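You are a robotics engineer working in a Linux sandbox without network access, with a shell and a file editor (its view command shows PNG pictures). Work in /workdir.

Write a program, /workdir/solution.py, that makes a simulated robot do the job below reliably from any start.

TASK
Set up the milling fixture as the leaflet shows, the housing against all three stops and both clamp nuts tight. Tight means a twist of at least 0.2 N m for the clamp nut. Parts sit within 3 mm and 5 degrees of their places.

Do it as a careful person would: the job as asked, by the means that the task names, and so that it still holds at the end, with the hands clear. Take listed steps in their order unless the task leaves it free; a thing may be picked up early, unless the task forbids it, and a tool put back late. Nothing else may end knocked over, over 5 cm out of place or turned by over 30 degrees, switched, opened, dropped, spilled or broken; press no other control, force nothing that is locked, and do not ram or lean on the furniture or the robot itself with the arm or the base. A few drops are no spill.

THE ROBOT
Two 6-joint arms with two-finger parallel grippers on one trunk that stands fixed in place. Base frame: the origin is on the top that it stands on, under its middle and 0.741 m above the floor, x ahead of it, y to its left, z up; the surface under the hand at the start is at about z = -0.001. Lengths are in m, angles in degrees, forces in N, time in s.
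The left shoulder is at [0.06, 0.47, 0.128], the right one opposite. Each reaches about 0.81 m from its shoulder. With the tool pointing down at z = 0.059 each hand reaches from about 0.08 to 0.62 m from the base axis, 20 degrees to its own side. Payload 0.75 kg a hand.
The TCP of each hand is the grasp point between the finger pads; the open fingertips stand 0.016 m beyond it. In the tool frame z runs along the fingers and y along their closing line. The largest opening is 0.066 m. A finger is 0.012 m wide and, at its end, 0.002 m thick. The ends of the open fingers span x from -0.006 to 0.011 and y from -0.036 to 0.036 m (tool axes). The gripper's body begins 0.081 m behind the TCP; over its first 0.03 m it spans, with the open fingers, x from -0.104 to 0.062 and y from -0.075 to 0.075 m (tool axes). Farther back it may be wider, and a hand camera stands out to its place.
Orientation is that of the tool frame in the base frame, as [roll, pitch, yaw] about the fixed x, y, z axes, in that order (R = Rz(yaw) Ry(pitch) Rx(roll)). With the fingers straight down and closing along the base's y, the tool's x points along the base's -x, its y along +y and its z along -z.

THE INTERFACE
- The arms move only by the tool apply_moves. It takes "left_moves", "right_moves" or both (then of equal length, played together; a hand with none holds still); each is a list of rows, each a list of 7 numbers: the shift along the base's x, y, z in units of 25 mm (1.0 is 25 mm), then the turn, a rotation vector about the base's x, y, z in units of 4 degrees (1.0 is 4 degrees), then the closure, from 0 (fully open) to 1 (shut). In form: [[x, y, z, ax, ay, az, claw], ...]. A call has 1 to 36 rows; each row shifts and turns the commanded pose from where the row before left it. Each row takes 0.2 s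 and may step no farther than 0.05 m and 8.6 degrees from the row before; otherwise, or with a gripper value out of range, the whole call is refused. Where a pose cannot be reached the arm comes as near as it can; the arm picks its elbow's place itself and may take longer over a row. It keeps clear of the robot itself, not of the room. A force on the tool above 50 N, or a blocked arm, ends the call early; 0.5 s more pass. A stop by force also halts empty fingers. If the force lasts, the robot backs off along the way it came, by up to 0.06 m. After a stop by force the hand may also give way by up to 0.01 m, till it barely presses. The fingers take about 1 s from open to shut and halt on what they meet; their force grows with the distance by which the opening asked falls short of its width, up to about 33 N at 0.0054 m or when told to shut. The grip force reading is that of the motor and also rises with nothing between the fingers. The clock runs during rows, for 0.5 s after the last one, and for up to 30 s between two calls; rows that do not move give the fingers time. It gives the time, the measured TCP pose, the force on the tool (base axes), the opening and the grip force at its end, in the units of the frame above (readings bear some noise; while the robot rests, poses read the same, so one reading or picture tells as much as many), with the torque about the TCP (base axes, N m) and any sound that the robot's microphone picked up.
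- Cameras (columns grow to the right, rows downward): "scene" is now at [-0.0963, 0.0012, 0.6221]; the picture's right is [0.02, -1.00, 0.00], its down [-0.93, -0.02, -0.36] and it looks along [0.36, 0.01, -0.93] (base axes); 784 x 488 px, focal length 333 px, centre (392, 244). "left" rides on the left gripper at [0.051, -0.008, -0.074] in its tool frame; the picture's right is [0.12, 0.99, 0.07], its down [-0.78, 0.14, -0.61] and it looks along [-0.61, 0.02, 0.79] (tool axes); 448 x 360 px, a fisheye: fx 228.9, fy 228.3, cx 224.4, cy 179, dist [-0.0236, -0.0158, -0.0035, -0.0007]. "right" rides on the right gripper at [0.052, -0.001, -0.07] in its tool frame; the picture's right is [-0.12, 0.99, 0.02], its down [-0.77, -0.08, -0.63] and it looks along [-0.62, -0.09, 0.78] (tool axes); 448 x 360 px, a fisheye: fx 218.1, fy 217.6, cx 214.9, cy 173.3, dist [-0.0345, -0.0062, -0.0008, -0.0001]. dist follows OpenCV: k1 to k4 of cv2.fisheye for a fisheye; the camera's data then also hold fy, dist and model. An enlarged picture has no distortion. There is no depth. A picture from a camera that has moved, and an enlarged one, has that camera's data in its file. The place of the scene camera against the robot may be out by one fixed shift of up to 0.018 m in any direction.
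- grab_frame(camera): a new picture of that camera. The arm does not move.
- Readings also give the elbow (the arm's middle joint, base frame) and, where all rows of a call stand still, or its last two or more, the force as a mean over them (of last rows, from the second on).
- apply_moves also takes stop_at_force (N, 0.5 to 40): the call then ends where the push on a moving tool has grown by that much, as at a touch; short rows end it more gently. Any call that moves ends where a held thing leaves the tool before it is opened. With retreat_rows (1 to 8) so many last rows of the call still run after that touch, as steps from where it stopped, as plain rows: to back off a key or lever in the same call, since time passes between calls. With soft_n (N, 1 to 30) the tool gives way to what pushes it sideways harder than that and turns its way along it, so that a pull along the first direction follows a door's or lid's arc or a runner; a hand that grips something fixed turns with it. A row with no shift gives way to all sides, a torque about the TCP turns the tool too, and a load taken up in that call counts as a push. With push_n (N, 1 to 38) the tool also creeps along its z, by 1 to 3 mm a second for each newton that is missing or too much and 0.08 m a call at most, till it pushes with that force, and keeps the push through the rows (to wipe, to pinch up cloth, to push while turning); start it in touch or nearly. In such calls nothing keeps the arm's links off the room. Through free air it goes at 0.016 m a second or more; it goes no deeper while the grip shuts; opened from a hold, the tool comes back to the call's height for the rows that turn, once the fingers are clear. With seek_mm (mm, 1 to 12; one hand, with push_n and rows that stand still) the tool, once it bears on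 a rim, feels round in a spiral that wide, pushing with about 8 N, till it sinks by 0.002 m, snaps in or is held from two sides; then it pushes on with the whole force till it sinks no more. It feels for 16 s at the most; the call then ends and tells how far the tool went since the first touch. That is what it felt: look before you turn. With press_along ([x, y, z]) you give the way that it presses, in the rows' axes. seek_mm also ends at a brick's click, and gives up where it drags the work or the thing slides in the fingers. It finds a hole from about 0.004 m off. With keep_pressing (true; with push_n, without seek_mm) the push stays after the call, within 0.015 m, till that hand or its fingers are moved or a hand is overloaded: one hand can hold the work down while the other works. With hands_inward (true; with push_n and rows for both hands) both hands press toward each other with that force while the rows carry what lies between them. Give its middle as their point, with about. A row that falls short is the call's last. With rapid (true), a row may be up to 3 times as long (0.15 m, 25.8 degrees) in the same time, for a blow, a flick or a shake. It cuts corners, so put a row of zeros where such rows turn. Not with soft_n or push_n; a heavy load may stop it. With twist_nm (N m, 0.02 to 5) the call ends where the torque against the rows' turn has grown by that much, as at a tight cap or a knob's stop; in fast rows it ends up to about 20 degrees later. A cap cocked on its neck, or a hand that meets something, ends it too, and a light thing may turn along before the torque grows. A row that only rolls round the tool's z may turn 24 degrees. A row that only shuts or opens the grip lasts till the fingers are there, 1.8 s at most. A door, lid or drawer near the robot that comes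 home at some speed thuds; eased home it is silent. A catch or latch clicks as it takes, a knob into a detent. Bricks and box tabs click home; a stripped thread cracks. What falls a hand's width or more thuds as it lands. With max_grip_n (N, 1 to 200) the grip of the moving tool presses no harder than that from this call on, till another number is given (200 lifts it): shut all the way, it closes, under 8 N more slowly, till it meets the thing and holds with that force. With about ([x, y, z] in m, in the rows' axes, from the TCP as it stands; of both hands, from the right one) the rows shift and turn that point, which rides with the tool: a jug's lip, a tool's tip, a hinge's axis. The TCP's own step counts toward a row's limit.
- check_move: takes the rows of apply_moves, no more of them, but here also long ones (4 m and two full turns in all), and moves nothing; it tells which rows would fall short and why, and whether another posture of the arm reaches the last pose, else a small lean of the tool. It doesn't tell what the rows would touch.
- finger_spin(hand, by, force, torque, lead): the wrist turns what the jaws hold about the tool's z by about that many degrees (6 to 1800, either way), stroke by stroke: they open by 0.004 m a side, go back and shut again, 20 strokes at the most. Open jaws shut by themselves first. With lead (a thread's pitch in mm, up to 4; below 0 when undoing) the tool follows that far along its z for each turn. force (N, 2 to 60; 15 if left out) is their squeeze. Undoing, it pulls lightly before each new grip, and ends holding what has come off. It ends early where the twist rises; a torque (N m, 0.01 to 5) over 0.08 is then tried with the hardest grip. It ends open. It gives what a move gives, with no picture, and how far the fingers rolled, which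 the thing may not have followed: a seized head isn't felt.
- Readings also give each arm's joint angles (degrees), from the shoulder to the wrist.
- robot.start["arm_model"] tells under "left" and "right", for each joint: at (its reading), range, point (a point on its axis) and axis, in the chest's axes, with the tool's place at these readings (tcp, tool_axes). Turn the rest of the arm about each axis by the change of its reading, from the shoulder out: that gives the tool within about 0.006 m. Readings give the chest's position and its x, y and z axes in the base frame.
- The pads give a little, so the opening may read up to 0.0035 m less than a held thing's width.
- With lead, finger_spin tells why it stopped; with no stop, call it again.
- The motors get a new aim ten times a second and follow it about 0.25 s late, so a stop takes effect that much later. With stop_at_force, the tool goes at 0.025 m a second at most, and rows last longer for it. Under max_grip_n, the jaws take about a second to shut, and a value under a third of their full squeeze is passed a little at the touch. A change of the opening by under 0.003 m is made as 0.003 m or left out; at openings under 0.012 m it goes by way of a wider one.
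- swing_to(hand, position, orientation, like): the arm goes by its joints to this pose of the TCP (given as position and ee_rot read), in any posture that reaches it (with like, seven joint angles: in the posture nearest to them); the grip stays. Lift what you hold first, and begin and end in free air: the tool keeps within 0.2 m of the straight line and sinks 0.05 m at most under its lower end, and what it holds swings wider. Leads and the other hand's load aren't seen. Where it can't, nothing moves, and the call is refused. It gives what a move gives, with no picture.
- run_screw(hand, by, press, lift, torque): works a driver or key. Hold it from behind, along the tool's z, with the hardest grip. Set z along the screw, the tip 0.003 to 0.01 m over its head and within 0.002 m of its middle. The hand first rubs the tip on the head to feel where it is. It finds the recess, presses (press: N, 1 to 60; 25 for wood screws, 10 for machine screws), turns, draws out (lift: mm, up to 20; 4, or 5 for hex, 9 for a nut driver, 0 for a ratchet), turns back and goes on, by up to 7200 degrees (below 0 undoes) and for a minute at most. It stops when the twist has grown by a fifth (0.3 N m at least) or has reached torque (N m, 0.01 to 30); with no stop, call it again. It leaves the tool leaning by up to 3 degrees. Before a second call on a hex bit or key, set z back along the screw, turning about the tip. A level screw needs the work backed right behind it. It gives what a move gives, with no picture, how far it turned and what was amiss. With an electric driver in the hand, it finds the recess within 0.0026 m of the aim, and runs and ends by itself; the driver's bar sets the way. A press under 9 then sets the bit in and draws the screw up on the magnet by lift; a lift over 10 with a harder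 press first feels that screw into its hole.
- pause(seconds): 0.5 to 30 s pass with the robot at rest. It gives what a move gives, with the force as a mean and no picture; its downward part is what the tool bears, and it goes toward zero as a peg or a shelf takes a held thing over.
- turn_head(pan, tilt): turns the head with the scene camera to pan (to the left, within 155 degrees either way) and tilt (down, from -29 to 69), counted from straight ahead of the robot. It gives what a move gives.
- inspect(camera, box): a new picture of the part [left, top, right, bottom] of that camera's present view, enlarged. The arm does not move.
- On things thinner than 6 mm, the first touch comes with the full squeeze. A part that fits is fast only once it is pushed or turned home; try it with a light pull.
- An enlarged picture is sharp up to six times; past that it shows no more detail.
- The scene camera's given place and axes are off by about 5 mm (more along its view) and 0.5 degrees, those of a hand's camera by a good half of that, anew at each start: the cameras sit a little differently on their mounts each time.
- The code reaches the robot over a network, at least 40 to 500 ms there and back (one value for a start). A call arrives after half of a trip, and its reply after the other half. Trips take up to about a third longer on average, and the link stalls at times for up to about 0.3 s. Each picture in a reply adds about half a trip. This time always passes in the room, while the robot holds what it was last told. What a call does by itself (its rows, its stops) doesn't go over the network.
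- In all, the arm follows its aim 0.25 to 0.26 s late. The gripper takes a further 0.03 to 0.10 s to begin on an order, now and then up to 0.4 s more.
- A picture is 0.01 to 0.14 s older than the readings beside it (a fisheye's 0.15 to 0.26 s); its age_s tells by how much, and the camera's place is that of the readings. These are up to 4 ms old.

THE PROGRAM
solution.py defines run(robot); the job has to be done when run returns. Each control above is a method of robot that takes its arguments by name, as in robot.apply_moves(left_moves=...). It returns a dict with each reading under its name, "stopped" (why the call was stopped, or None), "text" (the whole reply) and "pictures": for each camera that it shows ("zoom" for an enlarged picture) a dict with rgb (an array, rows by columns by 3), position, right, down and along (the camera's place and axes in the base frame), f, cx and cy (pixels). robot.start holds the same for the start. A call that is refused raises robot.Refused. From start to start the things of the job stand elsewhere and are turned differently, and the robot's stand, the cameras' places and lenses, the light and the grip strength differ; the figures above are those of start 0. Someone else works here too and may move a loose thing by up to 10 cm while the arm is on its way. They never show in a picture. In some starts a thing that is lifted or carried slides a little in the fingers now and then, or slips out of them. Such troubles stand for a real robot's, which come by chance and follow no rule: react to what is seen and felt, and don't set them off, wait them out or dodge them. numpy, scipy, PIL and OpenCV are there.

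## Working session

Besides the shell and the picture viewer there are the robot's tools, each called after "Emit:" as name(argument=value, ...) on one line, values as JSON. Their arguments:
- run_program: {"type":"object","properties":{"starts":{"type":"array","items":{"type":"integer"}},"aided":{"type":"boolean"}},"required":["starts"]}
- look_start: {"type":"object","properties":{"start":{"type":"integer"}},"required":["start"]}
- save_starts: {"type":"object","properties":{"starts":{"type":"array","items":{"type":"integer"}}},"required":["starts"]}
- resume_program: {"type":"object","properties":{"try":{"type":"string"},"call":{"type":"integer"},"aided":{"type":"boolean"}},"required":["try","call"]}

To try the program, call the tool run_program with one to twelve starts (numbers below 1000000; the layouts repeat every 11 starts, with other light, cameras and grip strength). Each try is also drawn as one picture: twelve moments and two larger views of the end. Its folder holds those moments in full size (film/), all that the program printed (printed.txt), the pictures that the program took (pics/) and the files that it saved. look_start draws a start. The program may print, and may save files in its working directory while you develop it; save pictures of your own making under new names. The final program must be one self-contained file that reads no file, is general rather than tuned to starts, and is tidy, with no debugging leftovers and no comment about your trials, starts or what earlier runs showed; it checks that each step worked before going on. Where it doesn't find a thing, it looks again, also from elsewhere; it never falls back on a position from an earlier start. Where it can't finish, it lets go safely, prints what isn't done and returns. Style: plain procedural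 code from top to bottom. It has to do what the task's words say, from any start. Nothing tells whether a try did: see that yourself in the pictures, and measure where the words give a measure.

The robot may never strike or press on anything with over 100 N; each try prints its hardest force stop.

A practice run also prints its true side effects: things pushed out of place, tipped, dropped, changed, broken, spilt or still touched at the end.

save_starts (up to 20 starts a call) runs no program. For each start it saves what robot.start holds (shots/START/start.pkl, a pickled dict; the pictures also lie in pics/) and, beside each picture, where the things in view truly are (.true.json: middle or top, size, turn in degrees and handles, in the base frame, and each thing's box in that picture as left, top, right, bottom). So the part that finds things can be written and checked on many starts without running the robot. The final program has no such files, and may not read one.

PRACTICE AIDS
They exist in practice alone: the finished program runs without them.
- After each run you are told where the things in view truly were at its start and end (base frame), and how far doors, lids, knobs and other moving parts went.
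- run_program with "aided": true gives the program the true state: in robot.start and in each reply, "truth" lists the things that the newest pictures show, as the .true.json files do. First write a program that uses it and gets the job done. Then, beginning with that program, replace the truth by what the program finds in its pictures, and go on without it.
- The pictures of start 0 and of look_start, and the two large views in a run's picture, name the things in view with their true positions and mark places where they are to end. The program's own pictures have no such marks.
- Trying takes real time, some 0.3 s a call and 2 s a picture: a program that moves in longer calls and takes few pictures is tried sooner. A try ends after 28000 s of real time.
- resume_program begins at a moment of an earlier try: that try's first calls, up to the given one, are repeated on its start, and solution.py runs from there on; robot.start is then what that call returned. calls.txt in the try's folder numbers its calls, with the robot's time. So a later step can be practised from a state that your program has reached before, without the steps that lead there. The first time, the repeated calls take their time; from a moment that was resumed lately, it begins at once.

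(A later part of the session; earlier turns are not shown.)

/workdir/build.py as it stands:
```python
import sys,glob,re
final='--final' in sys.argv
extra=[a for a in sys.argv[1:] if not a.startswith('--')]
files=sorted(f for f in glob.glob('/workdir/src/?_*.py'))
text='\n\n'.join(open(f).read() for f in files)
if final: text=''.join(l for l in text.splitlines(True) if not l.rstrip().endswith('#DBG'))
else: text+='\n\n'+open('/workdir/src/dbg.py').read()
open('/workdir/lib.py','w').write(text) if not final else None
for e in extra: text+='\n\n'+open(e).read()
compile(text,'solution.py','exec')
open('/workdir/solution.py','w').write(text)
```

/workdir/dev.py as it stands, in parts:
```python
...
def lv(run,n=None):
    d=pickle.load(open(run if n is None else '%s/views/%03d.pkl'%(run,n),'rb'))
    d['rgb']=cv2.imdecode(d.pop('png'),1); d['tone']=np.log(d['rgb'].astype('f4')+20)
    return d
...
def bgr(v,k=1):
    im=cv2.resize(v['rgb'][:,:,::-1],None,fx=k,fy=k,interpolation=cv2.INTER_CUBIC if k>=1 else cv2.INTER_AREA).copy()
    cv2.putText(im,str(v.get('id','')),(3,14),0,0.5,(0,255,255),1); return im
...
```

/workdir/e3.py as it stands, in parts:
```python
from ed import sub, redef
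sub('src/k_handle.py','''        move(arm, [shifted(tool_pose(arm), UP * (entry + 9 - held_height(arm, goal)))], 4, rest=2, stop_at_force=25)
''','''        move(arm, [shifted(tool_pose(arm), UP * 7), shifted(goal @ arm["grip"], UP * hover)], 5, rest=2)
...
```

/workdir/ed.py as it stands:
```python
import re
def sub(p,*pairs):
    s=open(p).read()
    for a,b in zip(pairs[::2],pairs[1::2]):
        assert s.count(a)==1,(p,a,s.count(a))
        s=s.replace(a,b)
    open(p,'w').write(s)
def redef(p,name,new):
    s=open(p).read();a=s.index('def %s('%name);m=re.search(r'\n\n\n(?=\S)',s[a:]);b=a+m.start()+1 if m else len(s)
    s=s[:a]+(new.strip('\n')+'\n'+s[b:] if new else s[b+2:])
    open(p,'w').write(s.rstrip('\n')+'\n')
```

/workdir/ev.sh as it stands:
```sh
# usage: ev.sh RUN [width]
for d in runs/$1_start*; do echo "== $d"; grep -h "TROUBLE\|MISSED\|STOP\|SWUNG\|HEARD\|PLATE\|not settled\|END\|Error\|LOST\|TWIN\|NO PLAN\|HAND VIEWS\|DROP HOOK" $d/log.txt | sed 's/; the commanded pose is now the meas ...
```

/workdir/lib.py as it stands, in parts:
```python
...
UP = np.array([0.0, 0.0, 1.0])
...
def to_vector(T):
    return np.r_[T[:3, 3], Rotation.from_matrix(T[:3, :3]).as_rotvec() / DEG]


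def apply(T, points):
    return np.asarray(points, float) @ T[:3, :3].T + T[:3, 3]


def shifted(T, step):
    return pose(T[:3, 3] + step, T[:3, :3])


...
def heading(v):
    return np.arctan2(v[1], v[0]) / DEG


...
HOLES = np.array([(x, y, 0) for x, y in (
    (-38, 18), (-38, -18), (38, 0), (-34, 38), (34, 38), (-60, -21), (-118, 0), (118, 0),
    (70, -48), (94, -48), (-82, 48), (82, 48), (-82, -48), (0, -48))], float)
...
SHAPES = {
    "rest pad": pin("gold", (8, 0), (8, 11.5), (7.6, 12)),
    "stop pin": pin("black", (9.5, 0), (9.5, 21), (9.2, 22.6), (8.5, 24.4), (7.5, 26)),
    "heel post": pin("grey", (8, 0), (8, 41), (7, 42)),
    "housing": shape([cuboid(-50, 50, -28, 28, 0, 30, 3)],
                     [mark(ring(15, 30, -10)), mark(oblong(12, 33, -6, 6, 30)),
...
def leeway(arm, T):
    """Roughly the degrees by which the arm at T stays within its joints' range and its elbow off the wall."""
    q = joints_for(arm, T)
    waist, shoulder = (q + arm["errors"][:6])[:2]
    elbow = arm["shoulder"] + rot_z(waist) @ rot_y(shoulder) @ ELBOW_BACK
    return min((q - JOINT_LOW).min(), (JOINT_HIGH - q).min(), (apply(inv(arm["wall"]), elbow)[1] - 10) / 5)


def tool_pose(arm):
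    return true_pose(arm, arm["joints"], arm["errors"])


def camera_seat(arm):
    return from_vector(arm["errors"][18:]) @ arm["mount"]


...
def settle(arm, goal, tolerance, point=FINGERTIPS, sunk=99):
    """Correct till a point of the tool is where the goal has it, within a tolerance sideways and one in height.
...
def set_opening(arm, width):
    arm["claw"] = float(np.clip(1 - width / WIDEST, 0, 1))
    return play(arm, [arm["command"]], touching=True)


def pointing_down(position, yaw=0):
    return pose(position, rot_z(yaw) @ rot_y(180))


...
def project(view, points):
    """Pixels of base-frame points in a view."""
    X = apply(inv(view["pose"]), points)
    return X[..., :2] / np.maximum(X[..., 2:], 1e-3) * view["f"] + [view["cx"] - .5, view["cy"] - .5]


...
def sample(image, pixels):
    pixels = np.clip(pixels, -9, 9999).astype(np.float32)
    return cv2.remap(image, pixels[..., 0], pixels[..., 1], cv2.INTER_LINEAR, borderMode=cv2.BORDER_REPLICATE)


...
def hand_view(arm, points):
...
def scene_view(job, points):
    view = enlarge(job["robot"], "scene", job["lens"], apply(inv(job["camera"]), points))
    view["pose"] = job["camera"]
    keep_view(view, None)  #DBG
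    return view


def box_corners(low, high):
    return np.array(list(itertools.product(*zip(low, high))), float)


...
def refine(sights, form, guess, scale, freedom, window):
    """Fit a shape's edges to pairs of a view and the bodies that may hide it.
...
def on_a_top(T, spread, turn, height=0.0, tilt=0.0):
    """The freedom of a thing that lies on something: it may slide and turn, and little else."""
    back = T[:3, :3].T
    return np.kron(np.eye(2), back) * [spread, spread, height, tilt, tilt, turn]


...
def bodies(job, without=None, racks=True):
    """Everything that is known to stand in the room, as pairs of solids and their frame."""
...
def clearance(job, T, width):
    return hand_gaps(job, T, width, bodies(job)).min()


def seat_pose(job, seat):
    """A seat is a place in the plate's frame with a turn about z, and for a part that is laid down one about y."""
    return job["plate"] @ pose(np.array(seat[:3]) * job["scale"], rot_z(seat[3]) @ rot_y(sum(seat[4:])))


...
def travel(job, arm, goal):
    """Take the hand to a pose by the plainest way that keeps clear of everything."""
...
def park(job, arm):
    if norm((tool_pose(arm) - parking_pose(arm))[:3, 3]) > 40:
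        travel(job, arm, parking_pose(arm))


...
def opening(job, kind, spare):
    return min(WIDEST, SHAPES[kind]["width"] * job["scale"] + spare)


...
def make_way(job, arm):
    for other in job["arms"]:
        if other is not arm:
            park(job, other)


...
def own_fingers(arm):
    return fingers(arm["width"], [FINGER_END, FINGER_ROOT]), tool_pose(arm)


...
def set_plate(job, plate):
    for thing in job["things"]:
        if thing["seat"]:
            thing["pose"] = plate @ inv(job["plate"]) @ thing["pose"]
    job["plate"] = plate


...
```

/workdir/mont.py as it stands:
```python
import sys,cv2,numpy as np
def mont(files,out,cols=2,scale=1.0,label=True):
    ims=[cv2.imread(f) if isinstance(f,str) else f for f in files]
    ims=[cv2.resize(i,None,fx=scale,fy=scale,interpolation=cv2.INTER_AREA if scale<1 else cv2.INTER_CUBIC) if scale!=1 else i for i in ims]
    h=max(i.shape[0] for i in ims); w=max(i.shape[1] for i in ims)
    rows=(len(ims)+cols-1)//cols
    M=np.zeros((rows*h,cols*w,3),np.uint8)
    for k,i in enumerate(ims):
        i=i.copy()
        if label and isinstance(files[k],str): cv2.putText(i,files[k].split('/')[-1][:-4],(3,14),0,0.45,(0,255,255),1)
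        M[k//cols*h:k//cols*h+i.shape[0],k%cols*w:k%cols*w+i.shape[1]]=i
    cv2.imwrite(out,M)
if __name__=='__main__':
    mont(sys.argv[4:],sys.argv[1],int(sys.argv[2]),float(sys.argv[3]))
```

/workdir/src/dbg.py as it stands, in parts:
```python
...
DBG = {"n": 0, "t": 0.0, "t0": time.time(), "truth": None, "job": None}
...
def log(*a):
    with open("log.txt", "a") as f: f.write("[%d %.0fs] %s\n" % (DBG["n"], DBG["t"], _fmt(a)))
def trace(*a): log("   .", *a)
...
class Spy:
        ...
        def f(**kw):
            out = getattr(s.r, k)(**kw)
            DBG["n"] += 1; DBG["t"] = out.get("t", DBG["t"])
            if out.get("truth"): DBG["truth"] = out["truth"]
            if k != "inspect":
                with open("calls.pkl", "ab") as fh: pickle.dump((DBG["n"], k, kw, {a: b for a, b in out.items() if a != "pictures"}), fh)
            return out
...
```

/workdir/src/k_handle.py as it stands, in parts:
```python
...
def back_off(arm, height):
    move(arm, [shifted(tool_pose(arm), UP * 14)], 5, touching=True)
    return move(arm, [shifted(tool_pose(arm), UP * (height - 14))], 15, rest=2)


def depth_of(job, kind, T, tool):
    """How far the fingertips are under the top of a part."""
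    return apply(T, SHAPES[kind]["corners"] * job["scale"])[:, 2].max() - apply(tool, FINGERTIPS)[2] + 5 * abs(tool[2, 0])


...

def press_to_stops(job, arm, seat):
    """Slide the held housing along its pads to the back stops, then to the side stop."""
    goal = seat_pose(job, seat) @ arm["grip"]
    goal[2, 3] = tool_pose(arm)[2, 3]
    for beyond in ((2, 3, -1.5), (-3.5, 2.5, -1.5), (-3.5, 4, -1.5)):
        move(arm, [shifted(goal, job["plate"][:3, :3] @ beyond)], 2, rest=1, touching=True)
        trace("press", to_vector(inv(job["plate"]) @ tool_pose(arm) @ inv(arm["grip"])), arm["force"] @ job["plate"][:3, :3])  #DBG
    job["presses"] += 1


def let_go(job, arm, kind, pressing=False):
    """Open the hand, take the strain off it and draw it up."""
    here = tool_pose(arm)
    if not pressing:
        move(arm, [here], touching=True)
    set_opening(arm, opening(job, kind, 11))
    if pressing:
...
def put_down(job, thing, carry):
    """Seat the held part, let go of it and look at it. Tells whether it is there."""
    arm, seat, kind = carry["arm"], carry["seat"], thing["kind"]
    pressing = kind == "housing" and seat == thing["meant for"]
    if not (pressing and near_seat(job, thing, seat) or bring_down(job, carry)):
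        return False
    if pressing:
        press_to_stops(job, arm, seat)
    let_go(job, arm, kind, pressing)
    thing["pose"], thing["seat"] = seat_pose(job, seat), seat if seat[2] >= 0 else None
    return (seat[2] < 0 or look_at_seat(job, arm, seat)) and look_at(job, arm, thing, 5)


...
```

```bash
cd /workdir; bash ev.sh 024 170 | cut -c1-170 | awk '/^==/{n=0} {n++; if(n<16) print}'
```

```text
== runs/024_start14
[134 163s] . held 0.49 0.50 [ 0.02 0.03 -3.36 0. -0. 0. ] swung 0.77 [-2.02 -0.05 -0.26 0.01 -0.25 0. ] SWUNG
[224 260s] MISSED 1 12.58
[261 302s] MISSED 1 12.49
[493 566s] not settled 9 [-1.02 0.74 0.49] [ 2.2 7.3 -1.6]
[618 714s] not settled 1 [ 0.84 1.91 -0.67] [-5.8 -4.2 12.6]
[937 1213s] END real 1596.23 open 0 strap 0.46 [-0.5 0.1 0.2] housing 0.68 [0.1 0.2 0.3] strap 0.49 [-0.1 -0.1 1.4]
[952 1236s] END gaps 940:0.66(0.63,0.69) 946:-0.02(0.68,0.67) 952:0.10(0.75,0.68)
== runs/024_start15
[194 271s] . held 0.57 0.59 [ 0. -0.05 -0.01 0. 0. -0. ] swung 0.70 [ 2.56 -0.09 -2.97 -0. -3.31 0. ] SWUNG
[490 668s] MISSED 1 11.78
[946 1377s] END real 1748.51 open 0 strap 0.40 [ 0.2 0.6 -0.4] strap 0.45 [ 0.7 0.5 -2. ] housing 0.72 [ 0.8 0.2 -0.4]
[956 1394s] END gaps 949:0.07(0.68,0.55) 951:0.17(0.66,0.61) 956:-0.32(0.78,0.36)
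== runs/024_start16
[414 516s] MISSED 1 12.45
[590 715s] TROUBLE nut [(False, 41.7), (False, 37.5)]
[687 800s] HEARD : thud
[687 800s] STOP right row 7: the held thing left the tool [0.2 1.8 0.6]
[687 800s] TROUBLE nut [(False, 38.6), (True, 0.0)]
[1123 1449s] END real 1911.23 open 0 strap 0.48 [0.2 0.3 1.3] strap 0.51 [ 0.1 0.9 -0.2] housing 0.65 [-0.1 0.1 0.1]
[1134 1468s] END gaps 1128:0.52(0.67,0.66) 1130:0.37(0.61,0.72) 1134:-0.02(0.79,0.76)
== runs/024_start17
[217 339s] not settled 9 [ 1.39 -1.86 0.55] [-1.7 1.6 -0.8]
[219 342s] MISSED 1 13.06
[809 1282s] MISSED nut 3.26
[810 1284s] MISSED 1 14.42
[812 1291s] . held 0.43 0.48 [-0.01 -0.06 -0.88 -0.01 0.01 -0. ] swung 0.67 [-2.37 0.08 2.34 0. 3.07 0. ] SWUNG
[927 1550s] END real 1958.47 open 0 strap 0.43 [ 0.2 -0.6 2.2] housing 0.69 [0.3 0.4 0.2] strap 0.44 [ 0.3 -0.4 -0.2]
[941 1575s] END gaps 932:0.65(0.49,0.68) 937:-0.03(0.58,0.80) 941:-0.02(0.60,0.71)
== runs/024_start18
[108 131s] MISSED 1 11.73
[223 260s] MISSED 1 12.06
[269 317s] MISSED 1 11.85
[277 325s] MISSED 2 11.72
[287 335s] MISSED 3 11.70
[299 346s] not settled 9 [-0.17 -0.64 0.57] [ 1.9 3.6 -1.5]
[455 532s] MISSED 1 11.98
[462 540s] MISSED 2 12.25
[516 602s] TROUBLE strap [(False, 26.0), (False, 36.900000000000006)]
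[582 671s] STOP right , approached as far as the arm can: row 2 (row 2: the arm would meet the robot's body; short by 0.005 m and 0.0 degrees)
[582 671s] TROUBLE strap [(False, 26.0), (False, 36.7)]
[583 672s] STOP right , approached as far as the arm can: row 1 (row 1: the arm would meet the robot's body; short by 0.029 m and 0.0 degrees)
[605 685s] STOP right , approached as far as the arm can: row 1 (row 1: the arm would meet the robot's body; short by 0.003 m and 0.0 degrees)
[605 685s] TROUBLE strap [(False, 26.0), (False, 36.7)]
== runs/024_start19
[115 136s] STOP left , approached as far as the arm can: row 4 (row 4: the arm would meet the robot's body; short by 0.004 m and 0.0 degrees)
[118 140s] TROUBLE rest pad [(False, 31.6), (False, 66.0)]
[889 1119s] END real 1538.53 open 0 strap 0.42 [ 0.5 -0.1 -0.7] housing 0.72 [-0.3 0.2 0.4] strap 0.44 [0.2 0.1 1. ]
[902 1137s] END gaps 893:0.91(0.64,0.69) 898:0.51(0.62,0.69) 902:1.08(0.69,0.63)
== runs/024_start20
[138 154s] MISSED 1 11.21
[259 284s] MISSED 1 11.90
[268 293s] MISSED 2 12.09
[496 535s] not settled 9 [ 0.43 -0.64 0.61] [ 0.9 7.3 -0.9]
[540 583s] TROUBLE strap [(False, 25.5), (False, 33.0)]
[552 590s] NO PLAN strap 0 86
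[552 590s] TROUBLE strap [(False, 25.5), (False, 33.0)]
[611 590s] NO PLAN strap 49 86
[611 590s] TROUBLE strap [(False, 25.5), (False, 33.0)]
[651 590s] NO PLAN strap 30 86
[651 590s] TROUBLE strap [(False, 25.5), (False, 33.0)]
[661 590s] NO PLAN strap 0 86
[661 590s] TROUBLE strap [(False, 25.5), (False, 33.0)]
[671 590s] NO PLAN strap 0 86
== runs/024_start21
[167 206s] MISSED 1 14.00
[298 360s] TROUBLE housing [(False, 31.099999999999998), (False, 66.10000000000001)]
[934 1277s] END real 1759.65 open 0 strap 0.45 [-0. 0.2 -0.6] strap 0.44 [ 0.1 -0.9 1. ] housing 0.71 [ 0.6 0.3 -0.1]
[950 1299s] END gaps 939:0.64(0.61,0.67) 944:0.30(0.62,0.68) 950:1.95(0.76,0.78)
== runs/024_start22
[175 210s] MISSED 1 12.69
[399 471s] not settled 9 [ 0.9 -0.3 0.41] [ 1.1 3.9 -0.9]
[401 473s] MISSED 1 12.52
[939 1236s] END real 1576.16 open 0 housing 0.72 [ 0.5 -0.2 0.6] strap 0.46 [0.5 0.2 1.3] strap 0.47 [-1.3 0.1 0.3]
[949 1253s] END gaps 944:1.06(0.59,0.68) 947:0.21(0.67,0.73) 949:1.79(0.81,0.58)
== runs/024_start23
[203 218s] MISSED 1 13.00
[359 377s] not settled 9 [-0.87 -0.43 -0.69] [ 1.9 3.5 -1.5]
[920 1098s] END real 1501.47 open 0 strap 0.52 [ 0.6 -0.4 1.9] strap 0.52 [-0.1 0.1 0.7] housing 0.67 [-0.2 -0.3 0.3]
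[936 1117s] END gaps 924:0.94(0.69,0.70) 931:0.76(0.64,0.73) 936:-2.89(0.38,0.52)
== runs/024_start24
[211 226s] MISSED 1 12.36
[218 233s] MISSED 2 12.48
[261 280s] MISSED 1 11.66
[489 527s] STOP right row 1: the held thing left the tool [-0.7 0.4 -2. ]
[489 527s] TROUBLE strap [(False, 25.8), (True, 0.0)]
[613 650s] NO PLAN nut 120 7
[613 650s] TROUBLE nut [(False, 36.8), (False, 37.0)]
[643 662s] NO PLAN nut 121 7
[643 662s] TROUBLE nut [(False, 36.8), (False, 37.0)]
[671 662s] NO PLAN nut 121 7
[671 662s] TROUBLE nut [(False, 36.8), (False, 37.0)]
[699 662s] NO PLAN nut 13 7
[699 662s] TROUBLE nut [(False, 36.8), (False, 37.0)]
[727 662s] NO PLAN nut 13 7
```

```bash
cd /workdir && cat > t27.py <<'EOF'
from dev import *
import re,sys
ims=[]
for st in sys.argv[2:]:
    run='runs/%s_start%s'%(sys.argv[1],st)
    l=[l for l in open(run+'/log.txt') if 'END gaps' in l][-1]
    for n,g in re.findall(r'(\d+):(-?[\d.]+)',l):
        im=bgr(lv(run,int(n)),.6);im=(255*(im/255.)**.6).astype('u1');cv2.putText(im,'%s %s'%(st,g),(3,30),0,.5,(0,0,255),1);ims.append(im)
mont(ims,'v/a.png',6)
EOF
python3 t27.py 024 14 15 19 21 22 23
```

```text
(no output)
```

View /workdir/v/a.png

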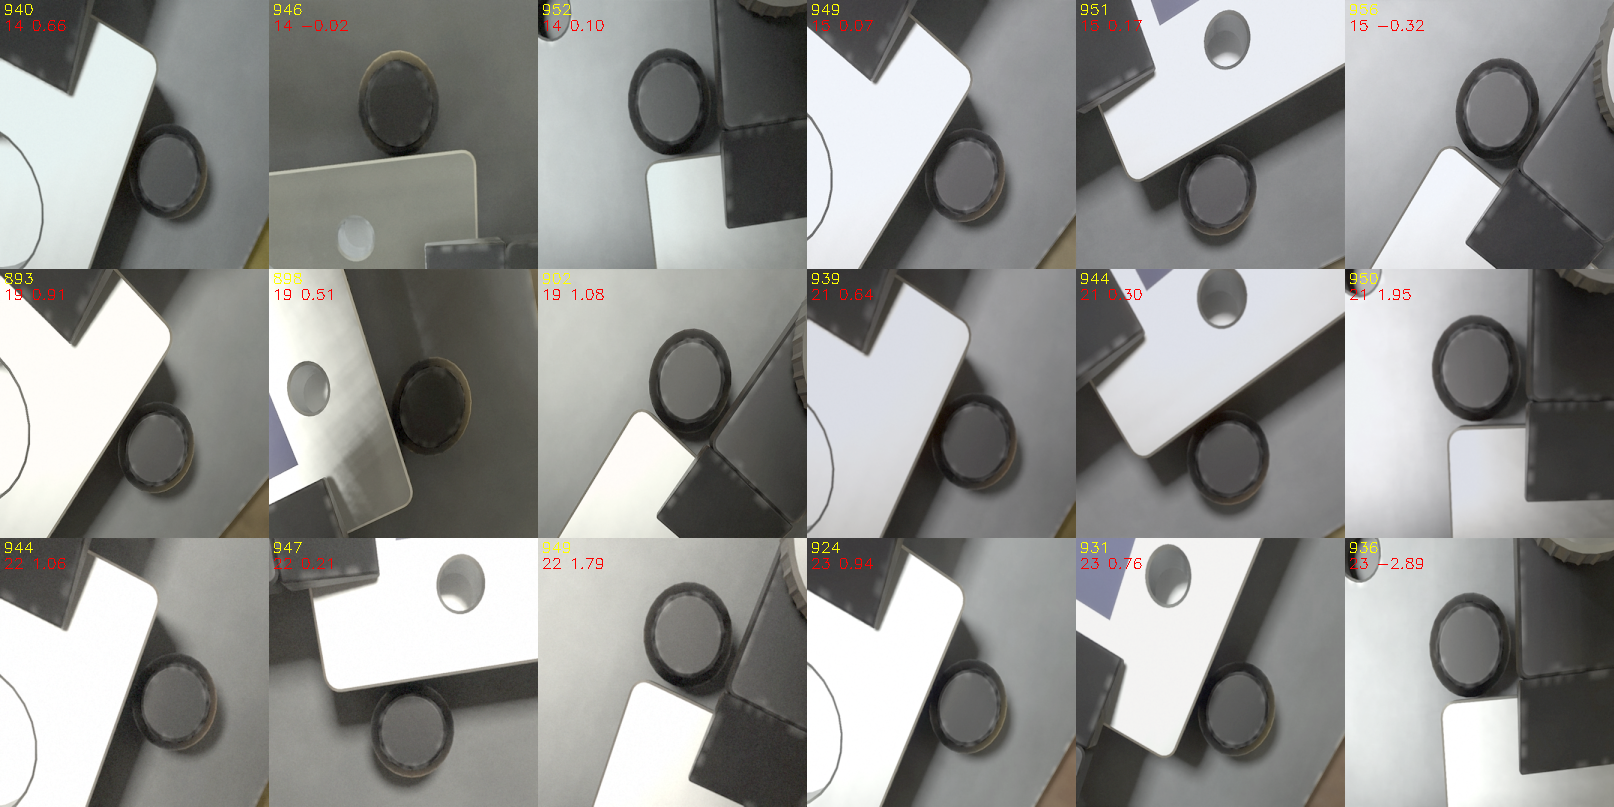

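```bash
cd /workdir && for s in 14 15 16 17 19 21 22 23; do echo "== $s"; grep -h "press\|placed housing\|END gaps" runs/024_start$s/log.txt | uniq | tr -s ' ' | sed 's/\[\([0-9]*\) [0-9]*s\]/\1/' | cut -c1-110; done
```

```text
== 14
343 . press [-0.09 0.74 11.19 -0.2 0.06 0.34] [ 2.41 -3.91 2.2 ]
344 . press [-2.15 1.49 11.44 -0.38 -0.35 0.23] [ 7.55 -5.22 1.6 ]
345 . press [-2.39 1.56 11.43 -0.38 -0.45 0.23] [ 8.61 -5.08 2.7 ]
351 placed housing [-0.4 0.45 0.04] 0.14
552 placed housing [-0.54 0.3 0.03] 0.14
952 END gaps 940:0.66(0.63,0.69) 946:-0.02(0.68,0.67) 952:0.10(0.75,0.68)
== 15
333 . press [-0.83 0.78 11.18 -0.1 0.14 0.04] [-6.19 0.97 3.7 ]
334 . press [-2.19 1.52 11.41 -0.09 -0.16 0.02] [ 6.86 -3.88 -3.2 ]
335 . press [-2.44 1.58 11.51 -0.19 -0.26 0.02] [ 9.95 -4.32 -0.4 ]
341 placed housing [ 0.07 -0.71 -0.25] 0.29
349 placed housing [-0.25 -0.57 0.05] 0.24
359 . press [-0.11 0.5 11.74 -0.07 0.3 0.13] [-6.48 1.88 2.4 ]
360 . press [-1.94 1.46 11.88 -0.25 -0.31 -0.01] [13.35 -4.66 6.7 ]
361 . press [-2. 1.52 11.98 -0.35 -0.41 -0.02] [13.43 -5.96 7.7 ]
367 placed housing [-0.09 -0.4 -0.11] 0.44
375 placed housing [-0.31 -0.43 -0.16] 0.44
386 . press [-0.77 1.21 11.16 -0.19 0.31 0.25] [-6.49 0.78 0.6 ]
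387 . press [-1.89 1.44 11.1 -0.38 -0.29 -0.18] [13.45 -4.06 4.1 ]
388 . press [-2.04 1.56 11.11 -0.37 -0.39 0.01] [14.04 -5.36 4.6 ]
394 placed housing [-0.31 -0.43 -0.36] 0.31
580 placed housing [-0.51 -0.35 -0.14] 0.36
956 END gaps 949:0.07(0.68,0.55) 951:0.17(0.66,0.61) 956:-0.32(0.78,0.36)
== 16
312 . press [-1.04 -1.41 12.39 -0.02 0.17 0.37] [-2.79 -1.06 8.8 ]
313 . press [-2.01 0.88 12.18 -0.03 -0.34 0.33] [ 9.76 -2.99 3.1 ]
314 . press [-2.1 1.13 12.12 -0.13 -0.65 0.4 ] [12.02 -4.11 4.2 ]
320 placed housing [-0.65 -0.07 -0.04] 0.89
330 placed housing [-0.55 -0.1 0.37] 1.09
339 . press [ 1.7 1.5 12.27 -0.24 -0.19 0.03] [-5.53 -3.95 1.8 ]
340 . press [-1.24 0.71 12.16 -0.06 -0.59 -0.2 ] [8.1 2.07 0.8 ]
341 . press [-1.44 0.81 12.07 -0.06 -0.39 -0.19] [-2.4 -2.43 0.4 ]
347 placed housing [-1.17 0.48 0.28] 0.09
540 placed housing [-0.93 0.79 0.5 ] 0.23
703 placed housing [-1.04 0.34 0.47] 0.21
1134 END gaps 1128:0.52(0.67,0.66) 1130:0.37(0.61,0.72) 1134:-0.02(0.79,0.76)
== 17
331 . press [ 0.1 -0.49 12.18 -0.34 -0.09 0.09] [ 5.21 -3.4 3.6 ]
332 . press [-2.15 0.87 12.46 -0.23 0.01 0.08] [ 9.86 -5.23 5.4 ]
333 . press [-2.18 0.94 12.36 -0.33 -0.09 0.07] [ 9.02 -5.56 5.3 ]
339 placed housing [-0.62 0.66 -0. ] 0.05
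528 placed housing [-0.42 0.58 -0.17] 0.17
941 END gaps 932:0.65(0.49,0.68) 937:-0.03(0.58,0.80) 941:-0.02(0.60,0.71)
== 19
326 . press [ 0.93 -0.36 12.39 -0.12 -0.14 0.26] [ 2.99 -1.42 5.8 ]
327 . press [-2.07 1.78 12.28 -0.31 -0.65 0.27] [12.87 -4.1 3.3 ]
328 . press [-2.17 1.73 12.14 -0.22 -0.44 0.36] [ 5.97 -3.64 9.3 ]
334 placed housing [-1.09 0.73 -0.02] 0.59
502 placed housing [-0.92 0.42 -0.19] 0.41
902 END gaps 893:0.91(0.64,0.69) 898:0.51(0.62,0.69) 902:1.08(0.69,0.63)
== 21
332 . press [ 0.2 1.05 11.81 0.04 -0.02 0.19] [ 0.65 -2.29 3.2 ]
333 . press [-2.28 1.54 12.03 -0.15 -0.32 0.06] [ 7.52 -3.85 1.5 ]
334 . press [-2.56 1.65 12.16 -0.25 -0.52 0.14] [12.14 -4.86 2.2 ]
340 placed housing [-0.45 0.28 -0.04] -0.17
515 placed housing [-0.33 0.14 -0.19] -0.39
950 END gaps 939:0.64(0.61,0.67) 944:0.30(0.62,0.68) 950:1.95(0.76,0.78)
== 22
324 . press [-0.26 0.62 12.12 -0.14 0.09 0.26] [-3.82 1.12 0.8 ]
325 . press [-1.72 1.64 12.13 -0.52 -0.63 0.1 ] [13.69 -6.75 4.6 ]
326 . press [-1.83 1.55 12.13 -0.52 -0.63 0.1 ] [ 8.2 -2.78 4.4 ]
332 placed housing [-0.2 0.05 0.01] 0.47
533 placed housing [-0.1 -0.17 0.12] 0.33
949 END gaps 944:1.06(0.59,0.68) 947:0.21(0.67,0.73) 949:1.79(0.81,0.58)
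== 23
317 . press [ 1.46 0.46 12.07 -0.14 -0.14 0.34] [ 5.07 -4.15 -4. ]
318 . press [-1.62 1.37 12.11 -0.24 -0.05 0.28] [ 6.98 -4.22 -2.8 ]
319 . press [-2.01 1.22 12.42 -0.23 -0.14 0.26] [ 8.9 -4.89 -2.5 ]
325 placed housing [-0.86 0.49 -0.33] 0.15
529 placed housing [-1.24 0.26 0.22] 0.19
936 END gaps 924:0.94(0.69,0.70) 931:0.76(0.64,0.73) 936:-2.89(0.38,0.52)
```

```bash
cd /workdir && python3 - <<'EOF'
from ed import sub,redef
redef('src/dbg.py','gap_report','''
def gap_report(job, tag="END"):
    s = job["scale"]; H = [t for t in job["things"] if t["kind"] == "housing" and t["seat"]]
    if not H: return
    arm = job["arms"][1]; out = []; make_way(job, arm)
    eye = apply(job["plate"], np.array([-53, 31, 0]) * s) + UP * 200
    goals = [pointing_down([0, 0, 0], heading(job["plate"][:, 0]) + yaw) for yaw in (-30, 0, -60, 30, 60)]
    goals = [shifted(T, eye - (T @ camera_seat(arm))[:3, 3]) for T in goals]
    goal = min(goals, key=lambda T: leeway(arm, T) < 0 or clearance(job, T, 66) < 5)
    arm["claw"] = 0.0
    travel(job, arm, goal); settle(arm, goal, (2, 5))
    view = hand_view(arm, apply(job["plate"], box_corners((-95, -58, 0), (60, 58, 42)) * s))
    parts = [b for b in bodies(job) if b[0] is not SHAPES["plate"]["solids"]] + [own_fingers(arm)]
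    plate, p = refine([(view, parts)], SHAPES["plate"], job["plate"], s, on_a_top(job["plate"], 2, .5, .5), 3); set_plate(job, plate)
    view = hand_view(arm, apply(job["plate"], box_corners((-72, -33, 20), (54, 50, 42)) * s))
    B, b = refine([(view, bodies(job, H[0]) + [own_fingers(arm)])], SHAPES["housing"], H[0]["pose"], s, on_a_top(H[0]["pose"], 2, 1), 2)
    for hole in HOLES[3:6]:
        P = [t for t in job["things"] if t["seat"] and norm(np.array(t["seat"][:3]) - hole) < 1][0]
        A, a = refine([(view, bodies(job, P) + [own_fingers(arm)])], SHAPES["stop pin"], P["pose"], s, on_a_top(P["pose"], 2, 0), 2)
        c = (inv(B) @ A)[:3, 3]
        out.append("%.2f(%.1f)%s" % (max(c[1] - 28 * s, -c[0] - 50 * s) - 9.5 * s, a, ((inv(plate) @ A)[:2, 3] - hole[:2] * s).round(1)))
    log(tag, "gaps", view["id"], *out, "H", to_vector(inv(plate) @ B)[[0, 1, 5]].round(1), b, p)
    if tag == "END": park(job, arm)
''')
EOF
cat > x5.py <<'EOF'
_advance = advance
def advance(job, thing, seat):
    ok = _advance(job, thing, seat)
    if ok and thing["done"] and thing["kind"] in ("housing", "strap", "nut"): gap_report(job, "after " + thing["kind"])
    return ok
EOF
python3 build.py x5.py; for s in 21 22; do grep -h -B3 "plan housing" runs/024_start$s/log.txt | grep checkpoint; done
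```

```text
[291 346s] checkpoint 291
[307 364s] checkpoint 307
[505 609s] checkpoint 505
[294 344s] checkpoint 294
[523 612s] checkpoint 523
```

```bash
cd /workdir && echo "024_start22 294" > resume.txt
```

```text
(no output)
```

Emit:
resume_program(try="024_start22", call=294)

```text
start 22: the program ran to its end; ended at 1362 s after 692 calls; force stops 0; side effects: none; picture: runs/025_start22/film.png
truly, at the start (base frame, m): fixture plate middle [0.202, 0.007, 0.04], turned -85.0 degrees; rest pad middle [0.136, 0.337, 0.018], turned 147.0 degrees; rest pad middle [0.221, 0.249, 0.018], turned -45.0 degrees; rest pad middle [0.116, 0.243, 0.018], turned 106.0 degrees; stop pin middle [0.217, 0.344, 0.024], turned -6.0 degrees; stop pin middle [0.219, 0.297, 0.024], turned -167.0 degrees; stop pin middle [0.126, 0.29, 0.024], turned 90.0 degrees; heel post middle [0.309, -0.182, 0.032], turned 157.0 degrees; heel post middle [0.312, -0.23, 0.032], turned 26.0 degrees; setting block middle [0.316, -0.297, 0.025], turned 93.0 degrees; bearing housing middle [0.186, -0.215, 0.013], turned -73.0 degrees; strap clamp middle [0.059, -0.222, 0.005], turned -77.0 degrees; strap clamp middle [0.192, -0.346, 0.005], turned -121.0 degrees; clamp nut middle [0.035, 0.28, 0.006], turned -123.0 degrees; clamp nut middle [0.039, 0.124, 0.006], turned -87.0 degrees; leaflet middle [0.437, 0.117, 0.135], turned -96.0 degrees
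truly, at the end (base frame, m): fixture plate middle [0.202, 0.007, 0.04], turned -85.0 degrees; rest pad middle [0.181, 0.041, 0.02], turned 122.0 degrees; rest pad middle [0.216, 0.044, 0.02], turned -24.0 degrees; rest pad middle [0.204, -0.03, 0.02], turned 141.0 degrees; stop pin middle [0.177, 0.063, 0.026], turned -17.0 degrees; stop pin middle [0.235, 0.042, 0.026], turned -133.0 degrees; stop pin middle [0.241, -0.023, 0.026], turned 126.0 degrees; heel post middle [0.192, 0.12, 0.034], turned -168.0 degrees; heel post middle [0.211, -0.106, 0.034], turned 75.0 degrees; setting block middle [0.162, -0.076, 0.027], turned -85.0 degrees; bearing housing middle [0.202, 0.007, 0.046], turned -85.0 degrees; strap clamp middle [0.195, 0.085, 0.066], turned -83.0 degrees; strap clamp middle [0.208, -0.072, 0.066], turned 95.0 degrees; clamp nut middle [0.195, 0.085, 0.079], turned -40.0 degrees; clamp nut middle [0.208, -0.072, 0.079], turned -133.0 degrees; stop block middle [0.215, 0.303, 0.009], turned -89.0 degrees
```

```bash
cd /workdir && grep -h "press\|placed housing\|gaps" runs/025_start22/log.txt | uniq | tr -s ' ' | sed 's/\[\([0-9]*\) [0-9]*s\]/\1/' | cut -c1-170
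```

```text
325 . press [-0.81 -0.54 11.33 -0.25 0.03 0.24] [ 2.77 -2.94 7.3 ]
326 . press [-1.85 1.16 11.66 -0.24 -0.36 0.37] [10.99 -5.42 3.8 ]
327 . press [-2.04 1.32 11.78 -0.34 -0.57 0.28] [12.98 -6.89 4.1 ]
333 placed housing [-0.44 0.18 0.02] 0.74
338 after housing gaps 338 0.55(0.5)[ 0.5 -0. ] -0.68(0.5)[0.2 0.1] 0.04(0.6)[-0.1 0. ] H [-1. 0.5 1.2] 0.61 0.71
497 after strap gaps 497 -0.36(0.5)[ 0.8 -0.5] -0.67(0.5)[ 0.3 -0.6] -0.44(0.7)[ 0. -0.5] H [-1. 0.4 0.2] 0.55 0.71
532 after strap gaps 532 -0.20(0.4)[ 0.8 -0.2] -0.45(0.6)[ 0.4 -0.3] 0.10(0.7)[-0.1 -0.4] H [-0.6 0.5 0.2] 0.62 0.72
541 placed housing [-0.43 -0.07 0.14] 0.50
546 after housing gaps 546 0.47(0.5)[ 0.4 -0.2] -0.04(0.6)[0.1 0.3] 0.08(0.7)[-0.4 -0.4] H [-1.1 0.3 0.9] 0.66 0.71
560 after strap gaps 560 0.67(0.5)[ 0.7 -0.2] -0.50(0.5)[ 0.4 -0.2] 0.09(0.7)[-0.1 -0.4] H [-0.9 0.1 1.1] 0.64 0.72
572 after strap gaps 572 0.85(0.5)[ 0.5 -0.1] -0.50(0.6)[ 0.4 -0.2] 0.13(0.7)[-0.2 -0.4] H [-0.9 0.1 1.1] 0.62 0.72
799 after nut gaps 799 0.65(0.4)[ 0.6 -0.2] -0.40(0.6)[ 0.3 -0.2] 0.11(0.6)[-0.2 -0.4] H [-0.8 0.1 0.9] 0.67 0.72
979 after nut gaps 979 0.49(0.5)[ 0.6 -0.4] -0.51(0.5)[ 0.1 -0.3] 0.86(0.7)[-0.1 -0.4] H [-0.1 0.1 1. ] 0.64 0.76
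985 END gaps 985 0.75(0.5)[ 0.5 -0.4] -0.42(0.5)[ 0.4 -0.5] 0.79(0.7)[-0. -0.6] H [-0. -0.2 0.9] 0.64 0.75
```

```bash
cd /workdir; python3 - <<'EOF'
from dev import *
from lib import *
ims=[]
for n in (338,532,799,985):
    v=lv('runs/025_start22',n);J=v['job'];s=J['scale']
    u,w=np.meshgrid(np.arange(-74,56,1/6),np.arange(52,-34,-1/6))
    P=apply(J['plate'],np.dstack([u,w,0*u+30])*s)
    im=sample(v['rgb'],project(v,P))[:,:,::-1];im=(255*(im/255.)**.55).astype('u1').copy();cv2.putText(im,str(n),(3,16),0,.6,(0,0,255),1);ims.append(im)
    print(apply(inv(J['plate']),v['pose'][:3,3])/s)
mont(ims,'v/a.png',2)
EOF
```

```text
[-52.48  31.52 213.08]
[-53.07  31.86 211.09]
[-53.26  30.13 210.14]
[-51.34  30.43 210.83]
```

View /workdir/v/a.png

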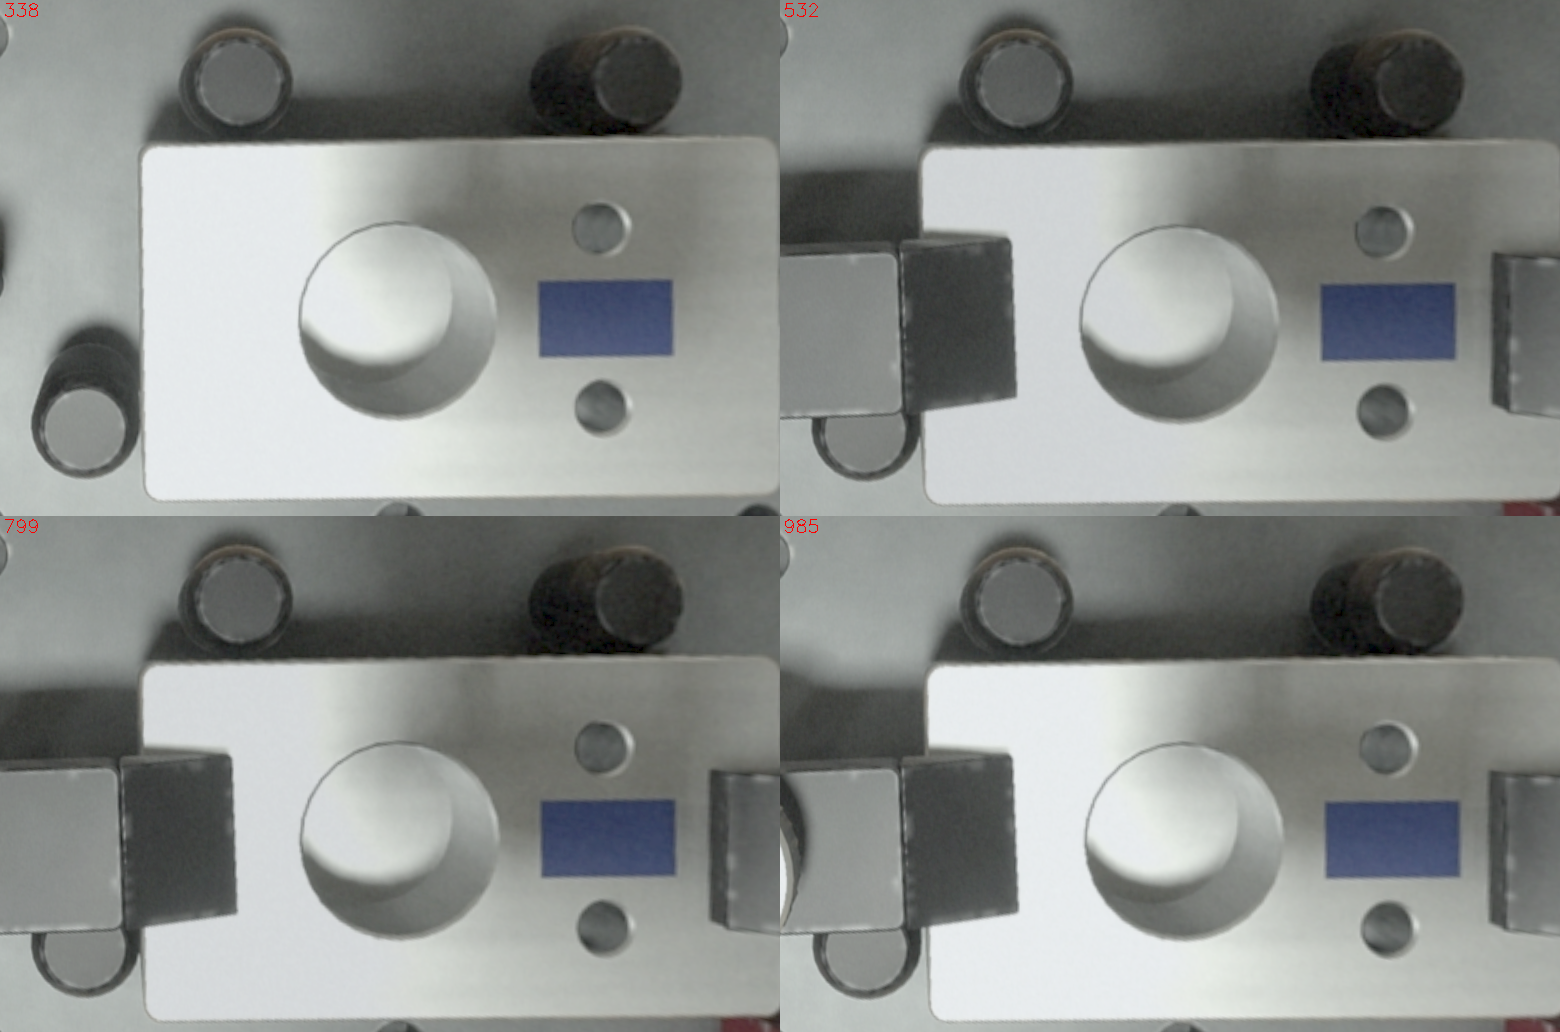

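```bash
cd /workdir && python3 - <<'EOF'
from ed import sub,redef
K='src/k_handle.py'
redef(K,'press_to_stops','''
def press_to_stops(job, arm, seat):
    """Slide the held housing along its pads to the stops, then push it into their corner with the front finger alone."""
    def press(*beyond):
        move(arm, [shifted(goal, job["plate"][:3, :3] @ beyond)], 2, rest=1, touching=True)
        trace("press", to_vector(inv(job["plate"]) @ tool_pose(arm) @ inv(arm["grip"])), arm["force"] @ job["plate"][:3, :3], arm["width"])  #DBG

    goal = seat_pose(job, seat) @ arm["grip"]
    goal[2, 3] = tool_pose(arm)[2, 3]
    press(2, 2, -1.5)
    press(-2.5, 3, -1.5)
    set_opening(arm, opening(job, "housing", 6))
    press(-3.5, 7.5, 0)
    press(-3, 0, 0)
    job["presses"] += 1
''')
redef(K,'let_go','''
def let_go(job, arm, kind):
    """Take the strain off the hand, open it and draw it up."""
    here = tool_pose(arm)
    move(arm, [here], touching=True)
    set_opening(arm, opening(job, kind, 11))
    arm["held"] = None
    back_off(arm, depth_of(job, kind, here @ inv(arm["grip"]), here) + 12)
''')
sub(K,'let_go(job, arm, kind, pressing)','let_go(job, arm, kind)')
EOF
cat >> x5.py <<'EOF'
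def peek(tag):
    job = DBG["job"]; job.setdefault("peek", apply(job["plate"], box_corners((-75, -68, 10), (140, 68, 30))))
    log("peek", scene_view(job, job["peek"])["id"], tag)
_grip_anew = grip_anew
def grip_anew(job, carry, height):
    peek("stroke %.1f" % height); return _grip_anew(job, carry, height)
_move = move
def move(arm, goals, *a, **k):
    ok = _move(arm, goals, *a, **k)
    if "twist_nm" in k and arm["reply"][arm["side"] + "_torque"][2] > .17: peek("bite %.2f" % arm["reply"][arm["side"] + "_torque"][2])
    return ok
EOF
python3 build.py x5.py; echo "024_start21 307" > resume.txt
```

```text
(no output)
```

Emit:
resume_program(try="024_start21", call=307)

```text
start 21: the program ran to its end; ended at 1392 s after 704 calls; force stops 0; side effects: none; picture: runs/026_start21/film.png
truly, at the start (base frame, m): fixture plate middle [0.186, 0.007, 0.038], turned -84.0 degrees; rest pad middle [0.199, 0.319, 0.014], turned 22.0 degrees; rest pad middle [0.204, 0.266, 0.014], turned -56.0 degrees; rest pad middle [0.208, 0.213, 0.014], turned -10.0 degrees; stop pin middle [0.303, 0.255, 0.021], turned -115.0 degrees; stop pin middle [0.308, 0.202, 0.021], turned -76.0 degrees; stop pin middle [0.313, 0.149, 0.021], turned -87.0 degrees; heel post middle [0.35, -0.209, 0.03], turned -38.0 degrees; heel post middle [0.354, -0.262, 0.03], turned -29.0 degrees; setting block middle [0.36, -0.337, 0.022], turned 95.0 degrees; bearing housing middle [0.264, -0.282, 0.009], turned -100.0 degrees; strap clamp middle [0.02, -0.241, -0.001], turned -103.0 degrees; strap clamp middle [0.251, -0.404, -0.001], turned -89.0 degrees; clamp nut middle [0.07, 0.271, 0.001], turned -93.0 degrees; clamp nut middle [-0.041, 0.179, 0.001], turned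 -99.0 degrees; leaflet middle [0.505, -0.001, 0.117], turned -86.0 degrees
truly, at the end (base frame, m): fixture plate middle [0.186, 0.007, 0.038], turned -84.0 degrees; rest pad middle [0.163, 0.045, 0.016], turned -32.0 degrees; rest pad middle [0.201, 0.049, 0.016], turned -64.0 degrees; rest pad middle [0.191, -0.034, 0.016], turned 12.0 degrees; stop pin middle [0.157, 0.068, 0.023], turned -118.0 degrees; stop pin middle [0.223, 0.047, 0.023], turned -39.0 degrees; stop pin middle [0.231, -0.025, 0.023], turned -21.0 degrees; heel post middle [0.173, 0.132, 0.032], turned 29.0 degrees; heel post middle [0.2, -0.118, 0.032], turned 38.0 degrees; setting block middle [0.145, -0.086, 0.024], turned -84.0 degrees; bearing housing middle [0.186, 0.007, 0.045], turned -83.0 degrees; strap clamp middle [0.178, 0.094, 0.067], turned -84.0 degrees; strap clamp middle [0.196, -0.081, 0.067], turned 97.0 degrees; clamp nut middle [0.177, 0.093, 0.082], turned -66.0 degrees; clamp nut middle [0.195, -0.08, 0.082], turned 35.0 degrees; heel block middle [0.354, -0.285, 0.004], turned -86.0 degrees
```

```bash
cd /workdir && d=$(ls -d runs/*_start21 | tail -1); echo $d; grep -h "press\|placed housing\|gaps" $d/log.txt | uniq | tr -s ' ' | sed 's/\[\([0-9]*\) [0-9]*s\]/\1/' | cut -c1-170
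```

```text
runs/026_start21
335 . press [ 0.55 0.62 12.56 -0.1 0.02 0.08] [-2.74 -0.2 -4.2 ] 59.40
336 . press [-1.78 1.28 12.76 -0.3 -0.18 0.05] [ 9.92 -4.01 0.4 ] 59.40
338 . press [-6.61 4.3 14.71 0.01 0.21 0.13] [ 4.62 -3.73 -0.1 ] 66.10
339 . press [-6.45 1.66 16.37 0.22 0.72 0.05] [-5.68 2.34 -0.6 ] 66.10
345 placed housing [-0.56 0.3 -0. ] -0.03
349 after housing gaps 349 0.36(0.5)[ 0.5 -0.1] -0.32(0.6)[ 0.5 -0.5] -0.10(0.7)[-0.3 -0.8] H [-1. 0.2 0.2] 0.62 0.73
489 after strap gaps 489 -0.72(0.5)[ 0.5 -0.2] -0.22(0.6)[ 0.4 -0.4] -0.09(0.7)[-0.3 -0.6] H [-0.7 0.7 -0.6] 0.58 0.75
527 after strap gaps 527 -0.92(0.5)[ 0.6 -0.3] -0.27(0.6)[ 0.4 -0.4] -0.07(0.7)[-0.3 -0.6] H [-0.6 0.8 -0.6] 0.55 0.77
536 placed housing [-0.39 0.25 0.18] -0.14
542 after housing gaps 542 -0.86(0.5)[ 0.5 -0.4] -0.44(0.6)[ 0.3 -0.8] -0.11(0.7)[-0.4 -0.8] H [-0.7 0.6 -0.6] 0.56 0.78
557 after strap gaps 557 0.07(0.5)[ 1.1 -0.8] -0.43(0.6)[ 0.8 -1. ] -0.12(0.7)[ 0.2 -1. ] H [-0.6 -0.2 0.3] 0.61 0.78
569 after strap gaps 569 0.08(0.6)[ 0.5 -0.3] -0.46(0.6)[ 0.2 -0.4] -0.17(0.7)[-0.3 -0.5] H [-1.1 0.4 0.3] 0.62 0.78
818 after nut gaps 818 0.26(0.5)[ 0.6 -0.2] -0.29(0.6)[ 0.4 -0.4] 0.00(0.7)[-0.3 -0.6] H [-1. 0.3 0.3] 0.64 0.78
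1004 after nut gaps 1004 1.16(0.6)[ 0.8 -0.3] 0.06(0.6)[ 0.7 -0.4] 1.20(0.8)[-0.1 -0.6] H [ 0.3 -0.4 0.8] 0.50 0.80
1010 END gaps 1010 1.09(0.6)[ 0.6 -0.3] 0.13(0.6)[ 0.6 -0.4] 1.16(0.7)[-0.3 -0.6] H [ 0.1 -0.4 0.7] 0.50 0.80
```

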